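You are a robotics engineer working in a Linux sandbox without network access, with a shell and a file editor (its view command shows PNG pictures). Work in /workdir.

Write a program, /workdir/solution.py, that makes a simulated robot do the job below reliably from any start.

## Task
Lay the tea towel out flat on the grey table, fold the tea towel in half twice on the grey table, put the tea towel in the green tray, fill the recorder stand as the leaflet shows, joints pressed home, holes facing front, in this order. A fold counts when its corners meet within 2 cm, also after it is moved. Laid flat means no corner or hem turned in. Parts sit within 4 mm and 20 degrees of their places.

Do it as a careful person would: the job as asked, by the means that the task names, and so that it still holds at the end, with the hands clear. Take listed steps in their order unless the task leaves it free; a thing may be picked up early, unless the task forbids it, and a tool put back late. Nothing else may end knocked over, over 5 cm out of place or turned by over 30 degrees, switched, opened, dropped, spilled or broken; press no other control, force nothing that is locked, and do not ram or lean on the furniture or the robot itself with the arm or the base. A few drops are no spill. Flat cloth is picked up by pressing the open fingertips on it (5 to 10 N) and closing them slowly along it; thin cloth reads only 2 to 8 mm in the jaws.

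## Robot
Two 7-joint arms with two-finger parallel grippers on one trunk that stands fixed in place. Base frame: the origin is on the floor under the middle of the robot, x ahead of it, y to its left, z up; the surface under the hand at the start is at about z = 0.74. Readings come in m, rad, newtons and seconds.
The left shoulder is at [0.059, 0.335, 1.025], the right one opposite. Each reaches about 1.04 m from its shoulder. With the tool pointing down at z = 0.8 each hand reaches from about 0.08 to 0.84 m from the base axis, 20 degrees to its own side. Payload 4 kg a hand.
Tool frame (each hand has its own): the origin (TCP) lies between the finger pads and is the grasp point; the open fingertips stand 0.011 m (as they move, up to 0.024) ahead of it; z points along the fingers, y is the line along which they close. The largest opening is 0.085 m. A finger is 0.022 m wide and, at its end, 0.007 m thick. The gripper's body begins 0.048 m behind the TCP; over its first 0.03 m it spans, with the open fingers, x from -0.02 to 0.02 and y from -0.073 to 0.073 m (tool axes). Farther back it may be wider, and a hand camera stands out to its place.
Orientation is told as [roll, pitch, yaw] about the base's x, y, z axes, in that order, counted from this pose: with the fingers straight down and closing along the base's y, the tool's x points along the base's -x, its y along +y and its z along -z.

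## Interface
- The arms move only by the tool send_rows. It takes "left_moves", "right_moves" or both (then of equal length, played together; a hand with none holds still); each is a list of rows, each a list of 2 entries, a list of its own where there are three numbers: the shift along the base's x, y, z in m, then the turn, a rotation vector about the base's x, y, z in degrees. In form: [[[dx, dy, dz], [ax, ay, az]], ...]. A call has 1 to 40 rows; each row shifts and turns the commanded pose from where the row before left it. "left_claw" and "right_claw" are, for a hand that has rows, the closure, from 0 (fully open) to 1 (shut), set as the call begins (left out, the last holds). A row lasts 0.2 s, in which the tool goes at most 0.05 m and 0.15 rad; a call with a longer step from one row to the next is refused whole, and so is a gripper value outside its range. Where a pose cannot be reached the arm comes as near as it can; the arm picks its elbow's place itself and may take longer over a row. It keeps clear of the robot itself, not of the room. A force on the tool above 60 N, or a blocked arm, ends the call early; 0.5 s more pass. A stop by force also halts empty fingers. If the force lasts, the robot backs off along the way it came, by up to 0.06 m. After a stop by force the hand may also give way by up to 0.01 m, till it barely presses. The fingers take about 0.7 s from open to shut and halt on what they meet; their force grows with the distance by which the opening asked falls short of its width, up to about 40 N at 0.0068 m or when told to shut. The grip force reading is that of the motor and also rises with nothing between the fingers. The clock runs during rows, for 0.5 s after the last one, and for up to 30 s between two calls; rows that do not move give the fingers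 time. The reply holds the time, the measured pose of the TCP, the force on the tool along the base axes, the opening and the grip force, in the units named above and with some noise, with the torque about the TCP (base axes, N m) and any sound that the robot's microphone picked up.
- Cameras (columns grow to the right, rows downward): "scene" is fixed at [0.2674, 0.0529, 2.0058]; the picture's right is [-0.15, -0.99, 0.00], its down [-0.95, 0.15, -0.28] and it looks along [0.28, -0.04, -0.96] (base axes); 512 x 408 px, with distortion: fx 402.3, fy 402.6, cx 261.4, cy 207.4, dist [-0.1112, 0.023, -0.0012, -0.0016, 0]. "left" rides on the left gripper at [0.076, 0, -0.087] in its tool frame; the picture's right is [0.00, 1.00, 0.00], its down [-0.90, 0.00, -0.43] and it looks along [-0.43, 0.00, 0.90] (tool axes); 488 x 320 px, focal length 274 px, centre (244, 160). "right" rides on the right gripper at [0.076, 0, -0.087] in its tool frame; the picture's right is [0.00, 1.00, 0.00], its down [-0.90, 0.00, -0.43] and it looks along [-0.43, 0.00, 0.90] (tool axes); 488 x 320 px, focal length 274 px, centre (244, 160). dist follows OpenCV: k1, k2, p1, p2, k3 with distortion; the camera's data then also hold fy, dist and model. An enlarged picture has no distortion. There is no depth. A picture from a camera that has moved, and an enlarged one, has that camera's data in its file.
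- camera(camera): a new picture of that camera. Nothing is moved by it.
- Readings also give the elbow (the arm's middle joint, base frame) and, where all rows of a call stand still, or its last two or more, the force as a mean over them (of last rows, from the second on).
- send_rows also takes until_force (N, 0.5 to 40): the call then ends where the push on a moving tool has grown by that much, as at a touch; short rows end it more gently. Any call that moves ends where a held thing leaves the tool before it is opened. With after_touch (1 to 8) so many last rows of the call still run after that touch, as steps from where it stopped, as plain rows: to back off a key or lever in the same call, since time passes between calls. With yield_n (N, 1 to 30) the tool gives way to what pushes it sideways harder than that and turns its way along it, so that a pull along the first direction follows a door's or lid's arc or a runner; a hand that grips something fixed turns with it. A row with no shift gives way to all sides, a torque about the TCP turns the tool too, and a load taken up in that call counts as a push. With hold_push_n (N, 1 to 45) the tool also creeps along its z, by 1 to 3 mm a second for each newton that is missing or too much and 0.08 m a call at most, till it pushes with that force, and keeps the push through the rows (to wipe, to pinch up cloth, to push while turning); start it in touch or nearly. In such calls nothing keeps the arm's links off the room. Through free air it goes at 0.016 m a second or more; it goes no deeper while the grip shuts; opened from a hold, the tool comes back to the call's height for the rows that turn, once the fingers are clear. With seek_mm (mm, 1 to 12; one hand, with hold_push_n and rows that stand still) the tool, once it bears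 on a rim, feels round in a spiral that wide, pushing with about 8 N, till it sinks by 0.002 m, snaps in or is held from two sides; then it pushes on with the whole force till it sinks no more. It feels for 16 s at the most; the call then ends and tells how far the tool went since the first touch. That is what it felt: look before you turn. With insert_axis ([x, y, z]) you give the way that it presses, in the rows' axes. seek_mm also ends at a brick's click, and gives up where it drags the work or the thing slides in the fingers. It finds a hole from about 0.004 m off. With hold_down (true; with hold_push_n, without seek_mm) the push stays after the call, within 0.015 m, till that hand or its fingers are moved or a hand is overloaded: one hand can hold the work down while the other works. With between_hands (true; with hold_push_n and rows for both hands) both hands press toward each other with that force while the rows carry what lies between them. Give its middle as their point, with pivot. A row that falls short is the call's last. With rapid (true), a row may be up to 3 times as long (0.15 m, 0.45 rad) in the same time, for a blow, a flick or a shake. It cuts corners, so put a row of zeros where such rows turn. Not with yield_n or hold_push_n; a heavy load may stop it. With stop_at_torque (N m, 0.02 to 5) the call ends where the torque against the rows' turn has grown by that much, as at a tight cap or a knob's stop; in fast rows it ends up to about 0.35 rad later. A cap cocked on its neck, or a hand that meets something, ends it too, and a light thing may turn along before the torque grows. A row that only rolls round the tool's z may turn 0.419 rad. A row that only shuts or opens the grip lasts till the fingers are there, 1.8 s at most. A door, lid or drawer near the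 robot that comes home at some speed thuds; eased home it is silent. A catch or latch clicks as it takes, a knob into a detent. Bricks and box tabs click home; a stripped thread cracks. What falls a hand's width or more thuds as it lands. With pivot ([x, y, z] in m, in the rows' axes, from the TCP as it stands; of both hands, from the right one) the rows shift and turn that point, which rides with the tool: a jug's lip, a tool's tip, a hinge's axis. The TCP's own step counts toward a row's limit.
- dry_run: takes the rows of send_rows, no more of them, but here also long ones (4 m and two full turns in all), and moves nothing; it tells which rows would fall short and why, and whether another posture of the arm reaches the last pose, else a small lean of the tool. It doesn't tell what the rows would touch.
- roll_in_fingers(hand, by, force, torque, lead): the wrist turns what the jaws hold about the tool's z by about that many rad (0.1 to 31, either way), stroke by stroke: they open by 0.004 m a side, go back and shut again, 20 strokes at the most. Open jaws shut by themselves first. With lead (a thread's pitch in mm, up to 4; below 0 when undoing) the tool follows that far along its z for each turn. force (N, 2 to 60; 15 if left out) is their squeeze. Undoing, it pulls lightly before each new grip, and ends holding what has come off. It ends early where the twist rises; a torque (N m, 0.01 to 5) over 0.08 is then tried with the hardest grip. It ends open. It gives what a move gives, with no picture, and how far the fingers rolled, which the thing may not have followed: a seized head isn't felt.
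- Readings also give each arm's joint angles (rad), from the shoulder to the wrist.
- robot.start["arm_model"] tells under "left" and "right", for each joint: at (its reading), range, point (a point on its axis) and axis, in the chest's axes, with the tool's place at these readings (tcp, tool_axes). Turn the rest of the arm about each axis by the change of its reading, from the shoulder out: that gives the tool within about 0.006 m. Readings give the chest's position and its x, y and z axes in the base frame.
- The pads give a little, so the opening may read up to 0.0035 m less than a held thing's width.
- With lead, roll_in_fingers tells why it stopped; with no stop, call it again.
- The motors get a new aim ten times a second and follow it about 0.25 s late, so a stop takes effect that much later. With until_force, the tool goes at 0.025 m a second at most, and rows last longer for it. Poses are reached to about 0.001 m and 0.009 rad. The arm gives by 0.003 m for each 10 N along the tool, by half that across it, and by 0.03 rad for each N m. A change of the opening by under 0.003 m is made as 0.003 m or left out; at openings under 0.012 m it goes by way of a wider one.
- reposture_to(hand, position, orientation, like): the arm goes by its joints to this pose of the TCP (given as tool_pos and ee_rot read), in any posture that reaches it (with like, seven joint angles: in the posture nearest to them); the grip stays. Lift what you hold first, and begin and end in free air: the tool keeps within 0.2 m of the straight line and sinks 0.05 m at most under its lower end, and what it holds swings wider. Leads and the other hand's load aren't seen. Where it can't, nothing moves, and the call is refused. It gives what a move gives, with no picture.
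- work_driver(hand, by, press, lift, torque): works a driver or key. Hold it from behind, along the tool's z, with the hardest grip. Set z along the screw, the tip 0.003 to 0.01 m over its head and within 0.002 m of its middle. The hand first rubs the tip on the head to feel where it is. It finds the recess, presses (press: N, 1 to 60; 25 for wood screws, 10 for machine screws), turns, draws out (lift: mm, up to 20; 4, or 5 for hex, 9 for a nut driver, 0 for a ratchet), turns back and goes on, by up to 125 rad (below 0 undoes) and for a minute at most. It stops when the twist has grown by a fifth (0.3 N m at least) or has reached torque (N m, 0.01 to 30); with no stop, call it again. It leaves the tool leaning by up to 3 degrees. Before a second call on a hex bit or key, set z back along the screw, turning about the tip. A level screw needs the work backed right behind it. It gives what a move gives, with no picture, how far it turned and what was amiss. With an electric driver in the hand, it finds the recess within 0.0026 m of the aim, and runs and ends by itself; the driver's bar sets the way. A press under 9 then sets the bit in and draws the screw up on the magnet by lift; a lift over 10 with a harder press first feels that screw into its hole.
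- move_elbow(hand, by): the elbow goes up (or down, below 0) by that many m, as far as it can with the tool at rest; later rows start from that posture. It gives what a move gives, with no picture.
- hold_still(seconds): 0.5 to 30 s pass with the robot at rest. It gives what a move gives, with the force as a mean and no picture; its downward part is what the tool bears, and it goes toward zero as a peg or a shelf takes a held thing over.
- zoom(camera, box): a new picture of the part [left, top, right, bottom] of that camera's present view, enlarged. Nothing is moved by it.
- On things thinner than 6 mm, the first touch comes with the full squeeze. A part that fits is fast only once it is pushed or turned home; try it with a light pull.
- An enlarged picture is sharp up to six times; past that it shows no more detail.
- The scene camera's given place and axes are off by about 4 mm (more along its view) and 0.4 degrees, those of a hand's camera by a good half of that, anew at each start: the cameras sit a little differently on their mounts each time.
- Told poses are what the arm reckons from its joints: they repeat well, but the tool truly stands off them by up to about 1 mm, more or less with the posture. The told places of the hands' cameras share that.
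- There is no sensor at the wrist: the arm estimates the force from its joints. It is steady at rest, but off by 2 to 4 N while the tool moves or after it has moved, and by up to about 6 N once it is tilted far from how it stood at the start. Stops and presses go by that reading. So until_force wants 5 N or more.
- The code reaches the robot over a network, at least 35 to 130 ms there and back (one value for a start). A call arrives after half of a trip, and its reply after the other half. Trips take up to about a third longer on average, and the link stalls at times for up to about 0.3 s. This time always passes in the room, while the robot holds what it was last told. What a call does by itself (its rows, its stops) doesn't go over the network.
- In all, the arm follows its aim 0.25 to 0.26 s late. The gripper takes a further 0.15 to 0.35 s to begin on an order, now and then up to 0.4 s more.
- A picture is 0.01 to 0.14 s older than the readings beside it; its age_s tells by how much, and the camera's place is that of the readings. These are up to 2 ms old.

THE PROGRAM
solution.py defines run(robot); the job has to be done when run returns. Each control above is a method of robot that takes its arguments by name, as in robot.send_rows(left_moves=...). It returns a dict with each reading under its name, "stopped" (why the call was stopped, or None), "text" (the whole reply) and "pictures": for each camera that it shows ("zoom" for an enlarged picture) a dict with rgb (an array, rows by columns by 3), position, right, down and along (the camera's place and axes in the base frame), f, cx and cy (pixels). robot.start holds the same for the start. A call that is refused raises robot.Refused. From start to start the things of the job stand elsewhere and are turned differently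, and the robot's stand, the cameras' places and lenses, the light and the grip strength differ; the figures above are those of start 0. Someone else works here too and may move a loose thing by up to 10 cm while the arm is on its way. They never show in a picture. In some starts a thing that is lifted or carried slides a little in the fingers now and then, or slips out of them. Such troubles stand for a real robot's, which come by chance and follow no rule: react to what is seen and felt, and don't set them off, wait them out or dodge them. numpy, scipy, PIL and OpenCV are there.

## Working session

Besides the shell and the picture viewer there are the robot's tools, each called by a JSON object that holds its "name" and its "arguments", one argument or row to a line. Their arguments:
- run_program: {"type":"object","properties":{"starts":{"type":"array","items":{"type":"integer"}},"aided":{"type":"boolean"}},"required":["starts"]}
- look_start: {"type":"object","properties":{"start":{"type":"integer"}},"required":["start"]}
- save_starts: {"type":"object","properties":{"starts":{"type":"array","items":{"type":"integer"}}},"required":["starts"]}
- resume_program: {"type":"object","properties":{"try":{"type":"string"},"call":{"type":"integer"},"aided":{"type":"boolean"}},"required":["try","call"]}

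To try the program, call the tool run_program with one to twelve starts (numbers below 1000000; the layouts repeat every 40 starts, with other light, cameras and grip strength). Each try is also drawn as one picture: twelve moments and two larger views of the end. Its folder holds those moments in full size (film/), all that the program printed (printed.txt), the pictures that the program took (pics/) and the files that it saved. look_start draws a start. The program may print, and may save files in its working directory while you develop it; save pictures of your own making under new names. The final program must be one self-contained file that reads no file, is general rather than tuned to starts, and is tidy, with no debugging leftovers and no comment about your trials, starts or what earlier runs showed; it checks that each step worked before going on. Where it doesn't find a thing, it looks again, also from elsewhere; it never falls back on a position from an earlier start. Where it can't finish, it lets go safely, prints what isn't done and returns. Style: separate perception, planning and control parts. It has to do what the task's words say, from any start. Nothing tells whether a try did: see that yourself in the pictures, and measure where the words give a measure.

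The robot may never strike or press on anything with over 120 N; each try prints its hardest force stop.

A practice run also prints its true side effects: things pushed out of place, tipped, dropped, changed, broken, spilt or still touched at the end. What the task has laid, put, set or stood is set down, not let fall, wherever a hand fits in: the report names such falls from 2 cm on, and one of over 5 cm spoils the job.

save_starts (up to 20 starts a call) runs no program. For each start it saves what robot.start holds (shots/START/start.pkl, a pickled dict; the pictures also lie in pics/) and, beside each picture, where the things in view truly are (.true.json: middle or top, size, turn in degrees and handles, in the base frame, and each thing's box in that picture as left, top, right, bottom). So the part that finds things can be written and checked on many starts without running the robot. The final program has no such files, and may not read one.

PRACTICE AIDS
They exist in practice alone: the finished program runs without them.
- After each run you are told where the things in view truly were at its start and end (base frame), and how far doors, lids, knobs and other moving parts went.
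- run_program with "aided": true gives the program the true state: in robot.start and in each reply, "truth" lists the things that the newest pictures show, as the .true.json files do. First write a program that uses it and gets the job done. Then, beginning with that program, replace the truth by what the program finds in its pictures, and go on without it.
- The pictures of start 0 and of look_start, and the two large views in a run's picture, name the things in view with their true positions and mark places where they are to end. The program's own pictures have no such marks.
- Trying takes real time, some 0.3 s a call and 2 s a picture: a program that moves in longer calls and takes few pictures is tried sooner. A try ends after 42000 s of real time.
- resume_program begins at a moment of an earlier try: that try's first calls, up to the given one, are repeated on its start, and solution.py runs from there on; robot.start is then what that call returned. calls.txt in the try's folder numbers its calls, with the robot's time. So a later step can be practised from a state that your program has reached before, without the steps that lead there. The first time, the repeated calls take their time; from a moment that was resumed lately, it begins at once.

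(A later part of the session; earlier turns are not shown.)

View /workdir/view/a.png

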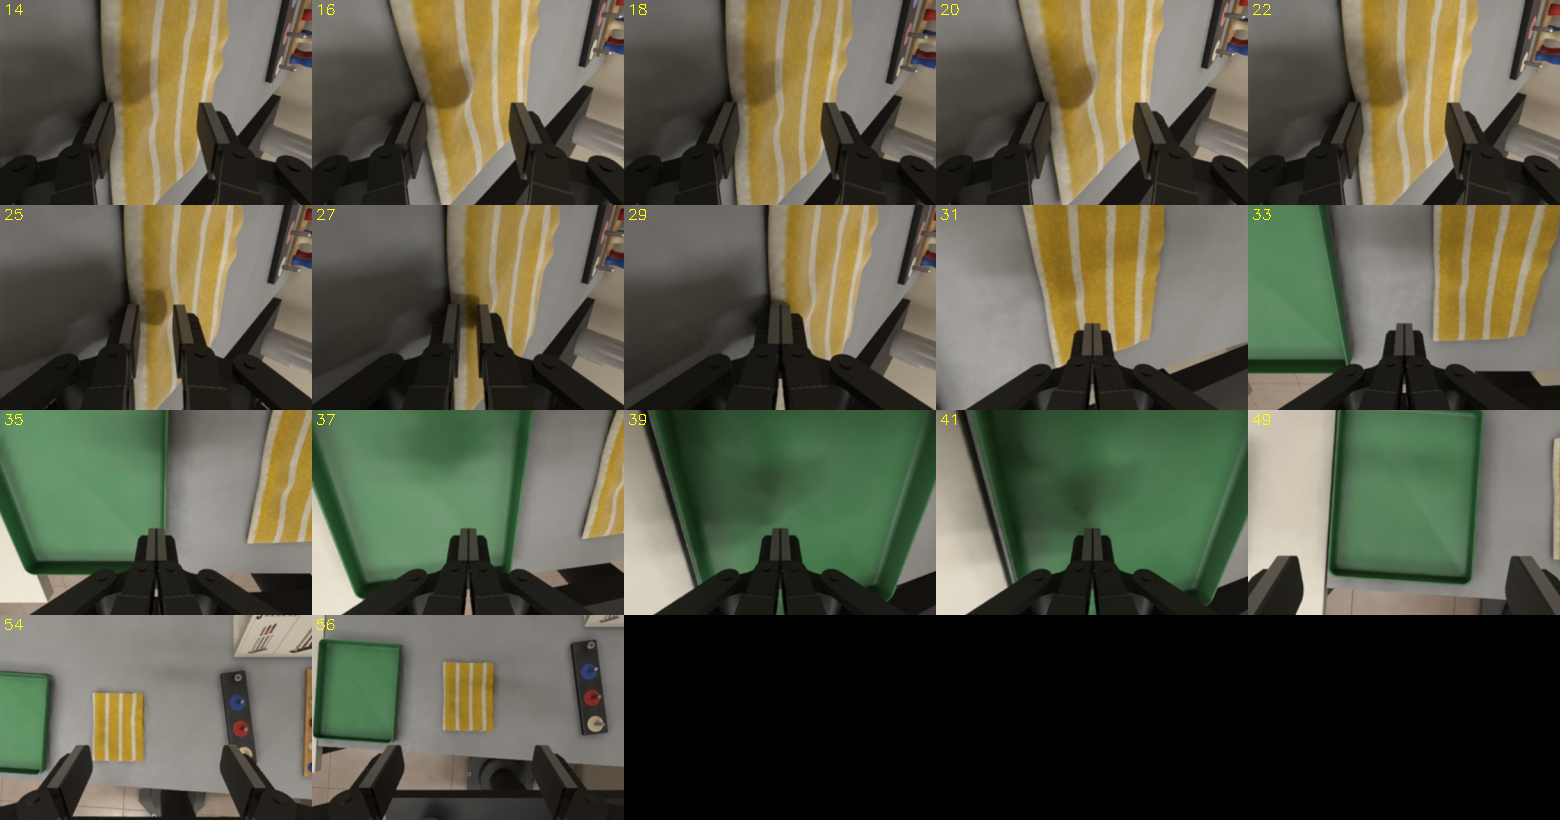

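```bash
cd /workdir && wc -l src/*.py
```

```text
    89 src/00_head.py
   132 src/10_picture.py
   176 src/20_scene.py
   168 src/30_towel.py
   254 src/40_parts.py
   254 src/50_reach.py
    54 src/55_scene.py
   300 src/60_cloth.py
   149 src/65_grasps.py
   124 src/70_arms.py
    62 src/75_survey.py
   334 src/80_towel.py
   300 src/90_recorder.py
  2396 total
```

```bash
cd /workdir && cat src/00_head.py src/60_cloth.py
```

```text
"""Folds the tea towel into the tray, then fills the recorder stand.

The file has three parts: perception (pictures to poses), planning (poses to
hand poses, no robot calls) and control (the moves, each with its check).
Lengths are in metres, angles in degrees, places in the base frame.
"""
import contextlib
import itertools
from dataclasses import dataclass, field, replace

import cv2
import numpy as np
from scipy import ndimage, optimize
from scipy.spatial.transform import Rotation
import os, sys, pickle, time  # DBG
LOG = open('log.txt', 'a') if os.path.basename(os.path.dirname(os.getcwd())) == 'runs' else sys.stdout  # DBG
def log(*a): print(*[np.round(x, 4).tolist() if isinstance(x, (np.ndarray, float)) else x for x in a], file=LOG, flush=True)  # DBG
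KEEP = []  # DBG

HANDS = ('left', 'right')
SIDE = {'left': 1, 'right': -1}
OTHER = {'left': 'right', 'right': 'left'}
UP = np.array([0.0, 0.0, 1.0])
TABLE_Z = 0.74
TABLE_SIZE = np.array([0.64, 1.2])
TRAY_SIZE = np.array([0.28, 0.225])
TRAY_RIM_Z = TABLE_Z + 0.03


class Trouble(Exception):
    """A step did not work."""


def heading(degrees):
    return np.array([np.cos(np.radians(degrees)), np.sin(np.radians(degrees))])


def bearing(vector):
    return float(np.degrees(np.arctan2(vector[1], vector[0])))


def wrap(degrees, half=180.0):
    return (degrees + half) % (2 * half) - half


def length(vector):
    return float(np.linalg.norm(vector))


def unit(vector):
    vector = np.asarray(vector, float)
    return vector / (np.linalg.norm(vector, axis=-1, keepdims=True) + 1e-12)


def at_height(points, z):
    points = np.asarray(points, float)[..., :2]
    return np.concatenate([points, np.broadcast_to(z, points.shape[:-1])[..., None]], -1)


def turned(axis, degrees):
    return Rotation.from_rotvec(np.asarray(axis, float) * degrees, degrees=True).as_matrix()


def outside(*gaps):
    """Signed distance from a shape that is bounded in several directions at right angles."""
    gaps = np.array(gaps)
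    return np.linalg.norm(np.maximum(gaps, 0), axis=0) + np.minimum(gaps.max(0), 0)


@dataclass(eq=False)
class Frame:
    """A place and a direction on the table."""
    origin: np.ndarray
    angle: float

    @property
    def axes(self):
        return np.array([heading(self.angle), heading(self.angle + 90)])

    def world(self, local):
        return self.origin + np.asarray(local, float) @ self.axes

    def local(self, points):
        return (np.asarray(points, float)[..., :2] - self.origin) @ self.axes.T

    def corners(self, size):
        return self.world(np.array([[1, 1], [-1, 1], [-1, -1], [1, -1]]) * np.asarray(size) / 2)



FINGERTIP = 0.022
TOUCH_Z = TABLE_Z + 0.029
PINCH_OPENING = 0.052
CORNER_INSET = 0.045
CREASE_INSET = {'left': 0.022, 'right': 0.013}
CREASE_OPENING = 0.044
RIDGE = 0.014
SCOOP_OPENING = 0.05
SCOOP_LEAN = 45
OVERHANG = 0.02
DRAG_OPENING = 0.066
TIP_INSET = 0.018
HEM_MARGIN = 0.028
OFF_EDGE = 0.022
ELBOW_ROOM = 0.25
TOUCHING = TOUCH_Z - TABLE_Z - FINGERTIP


def towel_lane(scene):
    """The frame, on the table's front edge, of a strip beside the stand and the leaflet that takes the open towel."""
    table = scene.table
    things = ((scene.stand, STAND_SIZE), (scene.leaflet, LEAFLET_SIZE + 0.02), (scene.board, BOARD_SIZE + 0.08))
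    free_from = max(table.local(frame.corners(size))[:, 1].max() for frame, size in things)
    for margin in (0.07, 0.055, 0.04):
        lane = Frame(table.world([-TABLE_SIZE[0] / 2, free_from + margin + TOWEL_SIZE[1] / 2]), table.angle)
        if length(lane.world(TOWEL_SIZE * [1, -0.42]) - SHOULDER['right'][:2]) < 0.77:
            break
    return lane


def tray_berth(table):
    """Where the tray waits, at the table's left end, while the towel needs the room."""
    x, y = (TABLE_SIZE - TRAY_SIZE - [0.05, 0.03]) * [-0.5, 0.5]
    return Frame(table.world([x + max(0, 0.58 - table.world([x, y])[0]), y]), table.angle)


def tray_slide(frames):
    """Poses of the left hand on the tray's left rim, all with one lean, for the tray in each of the frames."""
    for lean in sorted(range(-30, 45, 2), key=abs):
        poses = [Pose(at_height(frame.world([0, TRAY_SIZE[1] / 2 - 0.0015]), TRAY_RIM_Z + 0.007), frame.angle + 180,
                      lean * heading(frame.angle)) for frame in frames]
        if all(in_reach('left', pose) and in_reach('left', pose.backed(0.05)) for pose in poses):
            return poses
    raise Trouble('the tray is out of reach')


def arm_balls(hand, pose, opening):
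    """Balls that fill the forearm and the hand, save the fingertips."""
    wrist, balls = pose.backed(WRIST_TO_TCP).p, hand_balls(opening)
    forearm = [[*(wrist - far * forearm_to(wrist - SHOULDER[hand])), 0.046] for far in np.arange(0, FOREARM, 0.04)]
    return np.concatenate([placed(balls[balls[:, 2] < -0.01], pose), forearm])


def room_for(hand, pose, opening, obstacles):
    """The clearance of the arm in the pose and on the way down to it."""
    balls = arm_balls(hand, pose, opening)
    return clearance(np.concatenate([balls, balls - 0.07 * np.r_[pose.axes[:, 2], 0]]), obstacles)


def room_between(leg, opening):
    left, right = (arm_balls(hand, leg[hand], opening) for hand in HANDS)
    return float((np.linalg.norm(left[:, None, :3] - right[:, :3], axis=2) - left[:, 3:] - right[:, 3]).min())


def beside(left, right):
    """The left hand's pose, moved aside as far as the right arm needs to come and go."""
    return left.shifted([0, max(0, ELBOW_ROOM - (left.p[1] - right.p[1]))])


def pinch_pose(hand, place, jaw_line, near_yaw, obstacles=()):
    """A pose with both fingertips on the table, either side of the place along the line; None if there is none."""
    yaw = near_yaw + wrap(jaw_line + 90 - near_yaw, 90)
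    for lean in sorted(range(-44, 45, 2), key=abs):
        pose = Pose(at_height(place, TOUCH_Z), yaw, lean * heading(yaw))
        if in_reach(hand, pose) and room_for(hand, pose, PINCH_OPENING, obstacles) > 0.008:
            return pose
    return None


def tip_pose(hand, point, yaw, obstacles=(), ways=(0,)):
    """A pose with the shut fingertips at the point, leaned no more than need be; None if there is none."""
    outward = bearing(np.asarray(point) - SHOULDER[hand])
    for lean, way in itertools.product(sorted(range(-50, 71, 2), key=abs), ways):
        pose = Pose(point, yaw, lean * heading(outward + way)).backed(FINGERTIP)
        if in_reach(hand, pose) and (not obstacles or room_for(hand, pose, 0, obstacles) > 0.015):
            return pose
    return None


def hem_line(lane):
    """How far along the lane a hem may lie for the hands to stand nearly upright on its corners."""
    return next((x for x in np.arange(0.38, 0.28, -0.01) if length(lane.world([x, -0.12]) - SHOULDER['right'][:2]) < 0.73), 0.28)


@dataclass(eq=False)
class Grip:
    """A pinch near a tip: the pose, the way into the cloth, and that way and the yaw in the lane once the towel is laid."""
    pose: Pose
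    inward: float
    laid_inward: float
    laid_yaw: float


def corner_grip(hand, corner, inward, laid_inward, laid_yaw, obstacles):
    yaw = laid_yaw + wrap(inward - laid_inward)
    pose = pinch_pose(hand, corner.tip + CORNER_INSET * heading(corner.inward), inward, yaw, obstacles)
    return pose and Grip(pose, inward, laid_inward, laid_yaw)


@dataclass(eq=False)
class Hem:
    """Two tips of the towel, by the hand that takes each; `facing` is 1 for a far hem and -1 for a near one."""
    corners: dict
    facing: int

    @property
    def frame(self):
        """The middle between the tips, facing away from the robot."""
        left, right = (self.corners[hand].tip for hand in HANDS)
        return Frame((left + right) / 2, wrap(bearing(left - right) - 90))

    def diagonal(self, hand):
        """The way into the cloth from a corner of the straight hem, in its frame."""
        return -SIDE[hand] * (90 + 45 * self.facing)

    def grips(self, obstacles):
        """Pinches along the tips' diagonals or, failing that, square to the hem; None if there is no room for either."""
        square = 90 + 90 * self.facing
        for ways in ({hand: (corner.inward, self.diagonal(hand), 180 - 45 * self.facing * SIDE[hand])
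                      for hand, corner in self.corners.items()},
                     {hand: (self.frame.angle + square, square, 180 + 90 * SIDE[hand]) for hand in HANDS}):
            grips = {hand: corner_grip(hand, self.corners[hand], *ways[hand], obstacles) for hand in HANDS}
            if None not in grips.values() and room_between({hand: grips[hand].pose for hand in HANDS}, PINCH_OPENING) > 0.02:
                return grips
        return None

    def straightening(self, goal, obstacles):
        """Legs for two fingertips that press on the tips and draw the hem straight at the goal; None if there are none."""
        start, ways = self.frame, {}
        for hand, corner in self.corners.items():
            inset, inward = TIP_INSET + min(corner.height, 0.02) / 2, self.diagonal(hand)
            turn = np.clip(wrap(start.angle + inward - corner.inward), -50, 50)
            ways[hand] = np.linspace((*start.local(corner.tip + inset * heading(corner.inward)), 180 - turn),
                                     (*([0, SIDE[hand] * TOWEL_SIZE[1] / 2] + inset * heading(inward)), 180), 5)
        legs = []
        for i, (*place, angle) in enumerate(np.linspace((*start.origin, start.angle), (*goal.origin, goal.angle), 5)):
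            legs.append({hand: tip_pose(hand, at_height(Frame(np.array(place), angle).world(way[i, :2]), TABLE_Z + TOUCHING),
                                        angle + way[i, 2], obstacles, (0, -30, 30)) for hand, way in ways.items()})
        return None if any(None in leg.values() or room_between(leg, 0) < 0.03 for leg in legs) else legs


def best_hem(towel, lane, facing):
    """The likeliest short hem on the table, if it can be one that faces as given (0 for either); None if there is none."""
    hems = []
    for merit, first, last in towel.hems():
        hem = Hem({'left': last, 'right': first}, 1)
        if abs(wrap(hem.frame.angle - lane.angle - 15)) > 90:
            hem = Hem({'left': first, 'right': last}, -1)
        if lane.local([first.tip, last.tip])[:, 0].max() > 0.008:
            hems.append((merit + facing * hem.facing - (abs(wrap(hem.frame.angle - lane.angle - 25)) > 80), hem))
    return max(hems, key=lambda item: item[0])[1] if hems else None


def any_corner(towel, obstacles):
    """A grip on the most corner-like tip that a hand can pinch, by that hand."""
    corners = sorted(towel.corners().values(), key=lambda corner: -corner.sharp)
    for corner, hand, laid_yaw in itertools.product(corners, HANDS, (90, 270)):
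        grip = corner_grip(hand, corner, corner.inward, 180, laid_yaw, obstacles)
        if grip:
            return {hand: grip}
    raise Trouble('no corner of the towel can be reached')


def squaring(sheet, obstacles):
    """Legs for two fingertips that stretch the shorter diagonal, farther than it springs back; None if there are none."""
    left, right = sheet.corners[[1, 3] if sheet.skew > 0 else [0, 2]]
    along, legs = unit(left - right), []
    for inset in (0.045, 0.045 - 0.35 * (abs(sheet.skew) + 0.011)):
        legs.append({hand: tip_pose(hand, at_height(corner - SIDE[hand] * inset * along, TABLE_Z + TOUCHING), 180, obstacles,
                                    (0, -30, 30)) for hand, corner in zip(HANDS, (left, right))})
    return None if any(None in leg.values() for leg in legs) else legs


def dragging(start, goal, turn, obstacles):
    """Legs for one open hand that presses on cloth, slides it to the goal and turns it; None if there are none."""
    options = []
    for hand, yaw in itertools.product(HANDS, range(60, 301, 30)):
        way = np.linspace((*start, yaw - turn / 2), (*goal, yaw + turn / 2), 5)
        poses = [pinch_pose(hand, row[:2], row[2] + 90, row[2], obstacles) for row in way]
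        if None not in poses:
            effort = max(length(pose.lean) for pose in poses) + abs(yaw - 180) / 30 + 5 * (hand == 'right')
            options.append((effort, [{hand: pose} for pose in poses]))
    return min(options, key=lambda option: option[0])[1] if options else None


def holding(frame, height, grips, obstacles):
    """Poses on a frame's y axis, tipped about it no more than need be; `grips` holds each hand's y, yaw and lean along y."""
    for pitch in sorted(range(-36, 37, 3), key=abs) if height > TOUCHING else [0]:
        leg = {}
        for hand, (y, yaw, lean) in grips.items():
            pose = Pose(at_height(frame.world([0, y]), TABLE_Z + FINGERTIP + height), frame.angle + yaw, lean * frame.axes[1])
            leg[hand] = Pose.of(pose.p, turned(at_height(frame.axes[1], 0.0), pitch) @ pose.axes, pose.yaw)
        if all(in_reach(*item) for item in leg.items()) and (len(leg) == 1 or room_between(leg, DRAG_OPENING) > 0.02) \
                and all(room_for(*item, DRAG_OPENING, obstacles) > 0.012 for item in leg.items()):
            return leg
    return None


def folding(sheet, lane, obstacles):
    """Legs that take up the ends of the middle line, let the halves hang, and draw them onto the lane over the table's edge."""
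    crease, hang = sheet.frame, HALF_SIZE[0] - RIDGE
    inward = -0.07 * crease.axes[0] * (crease.origin[0] > 0.5)
    across = np.linspace((*(crease.origin + inward), crease.angle), (*lane.world([-OFF_EDGE, 0]), lane.angle), 5)
    end = max(hang + 0.04, 0.49 - lane.origin[0])
    way = [(-OFF_EDGE, 0.014), (end - 0.01, 0.012), (end, 0.03)]
    stations = [(crease, TOUCHING), (crease, 0.05), *((Frame(row[:2], row[2]), hang + 0.025) for row in across),
                *((Frame(lane.world([x, 0]), lane.angle), height) for x, height in way)]
    for right_lean, left_lean, left_yaw in itertools.product((0, 8, 16), (0, -8, 8), (270, 90)):
        legs = []
        for frame, height in stations:
            left, right = (sheet.size[1] / 2 - CREASE_INSET[hand] - 0.002 * (height > TOUCHING) for hand in HANDS)
            legs.append(holding(frame, height, {'left': (left, left_yaw, left_lean), 'right': (-right, 270, right_lean)}, obstacles))
        if None not in legs:
            return legs
    raise Trouble('the middle of the towel is out of reach')


def side_pose(hand, frame, point, roll=0, lean=SCOOP_LEAN, opening=0):
    """A hand that leans in from its own side of a frame, with its lower fingertip at a point: x, y and height."""
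    pose = Pose(at_height(frame.world(point[:2]), TABLE_Z + point[2]), frame.angle + 180 + SIDE[hand] * roll,
                -SIDE[hand] * lean * frame.axes[1])
    return pose.shifted(pose.axes @ [0, SIDE[hand] * opening / 2, -finger_reach(opening)])


def ledge(table, lane):
    """The place on the table's front edge at which the left hand can get under a corner that juts out."""
    for y in np.arange(max(0.22, table.local(lane.origin)[1] + 0.08), 0.32, 0.005):
        frame = Frame(table.world([-TABLE_SIZE[0] / 2, y]), table.angle)
        if length(side_pose('left', frame, (-OVERHANG, -0.015, 0)).backed(WRIST_TO_TCP).p - SHOULDER['left']) > 0.275:
            break
    return frame


def scooping(edge, depth):
    """Poses that lift an overhanging corner on the lower finger, and poses by opening that shut the upper finger on it."""
    way = [(-0.02, 0.018, 0.05), (-0.02, 0.018, -0.022), (-0.02, -0.01, -0.022), (-0.02, -0.01, 0.009), (-0.02, -depth, 0.009)]
    held = (0.013 - OVERHANG, -depth, 0.009)
    return ([side_pose('left', edge, point, opening=SCOOP_OPENING) for point in way + [held]],
            {opening: side_pose('left', edge, held, opening=opening) for opening in (0.035, 0.02, 0.01, 0)})


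def turning(half, goal, holder, obstacles):
    """Legs that slide the halved towel round, the left hand pressing on it and the right one, at `holder`, gripping its crease."""
    legs = []
    for *origin, angle in np.linspace((*half.origin, half.angle), (*goal.origin, goal.angle), 7):
        frame = Frame(np.array(origin), angle)
        right = Pose.of(at_height(frame.world(half.local(holder.p)), holder.p[2]), turned(UP, angle - half.angle) @ holder.axes)
        legs.append({'left': pinch_pose('left', frame.world([0, 0.105]), angle, angle + 270, obstacles), 'right': right})
    if any(leg['left'] is None for leg in legs):
        raise Trouble('the halved towel cannot be turned')
    return legs


def flipping(edge, tips, ends):
    """Legs that turn the near end of the towel over onto the far one; the fingertips go from `tips` to the x in `ends`."""
    way = [(0.07, 0.035, 40, 5), (0.28, 0.083, 75, 18), (0.54, 0.126, 100, 26), (0.8, 0.098, 130, 32), (0.95, 0.052, 158, 37),
           (1, 0.018, 176, 40)]
    return [{hand: side_pose(hand, edge, (x + part * (ends[hand] - x), y - SIDE[hand] * (0.001 + 0.008 * heading(roll)[1]), height),
                             roll, SCOOP_LEAN if hand == 'left' else lean) for hand, (x, y) in tips.items()}
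            for part, height, roll, lean in way]


def stowing(start, tray):
    """Poses that lift the folded towel by its four corners and lay it in the tray along the diagonal."""
    along = Frame(tray.origin, tray.angle + bearing(QUARTER_SIZE[::-1]))
    yaw, hang = along.angle + 270, length(QUARTER_SIZE) - 0.02
    way = [(-0.2, hang + 0.06), (-0.2, hang + 0.012), (-0.13, hang - 0.05), (0.04, 0.045), (hang / 2 - 0.02, 0.03)]
    first = start.backed(-FINGERTIP).p + at_height(0.08 * tray.axes[0] - 0.06 * tray.axes[1], 0.12)
    poses = [Pose(first, start.yaw + 50, 25 * heading(start.yaw + 50))]
    poses += [poses[0].at_z(TABLE_Z + hang + 0.06)]
    poses += [Pose(at_height(along.world([x, 0]), TABLE_Z + height), yaw, 25 * heading(yaw)) for x, height in way]
    return [pose.backed(FINGERTIP) for pose in poses]


def laying(grips, width, facing, lane):
    """Legs that lift tips, `width` apart, until the towel hangs free, and lay it along the lane the way that the hem faces."""
    def pose(hand, x, height):
        place, yaw = lane.world([x, SIDE[hand] * width / 2]), lane.angle + grips[hand].laid_yaw
        return tip_pose(hand, at_height(place, TABLE_Z + height), yaw) if height else pinch_pose(hand, place, yaw + 90, yaw)

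    if facing > 0:
        x = hem_line(lane) - 0.05
        way = [(x - 0.06, 0.22), (x - 0.12, 0.4), (-OFF_EDGE, 0.4), *np.linspace((-OFF_EDGE, 0.27), (x - 0.08, 0.05), 4), (x, 0)]
    else:
        way = [(0.16, 0.22), (0.3, 0.4), (0.52, 0.38), *np.linspace((0.45, 0.31), (0.18, 0.05), 4), (0.11, 0)]
    legs = [{hand: pose(hand, *station) for hand in grips} for station in way]
    if any(None in leg.values() for leg in legs):
        raise Trouble('the towel cannot be carried there')
    return legs
```

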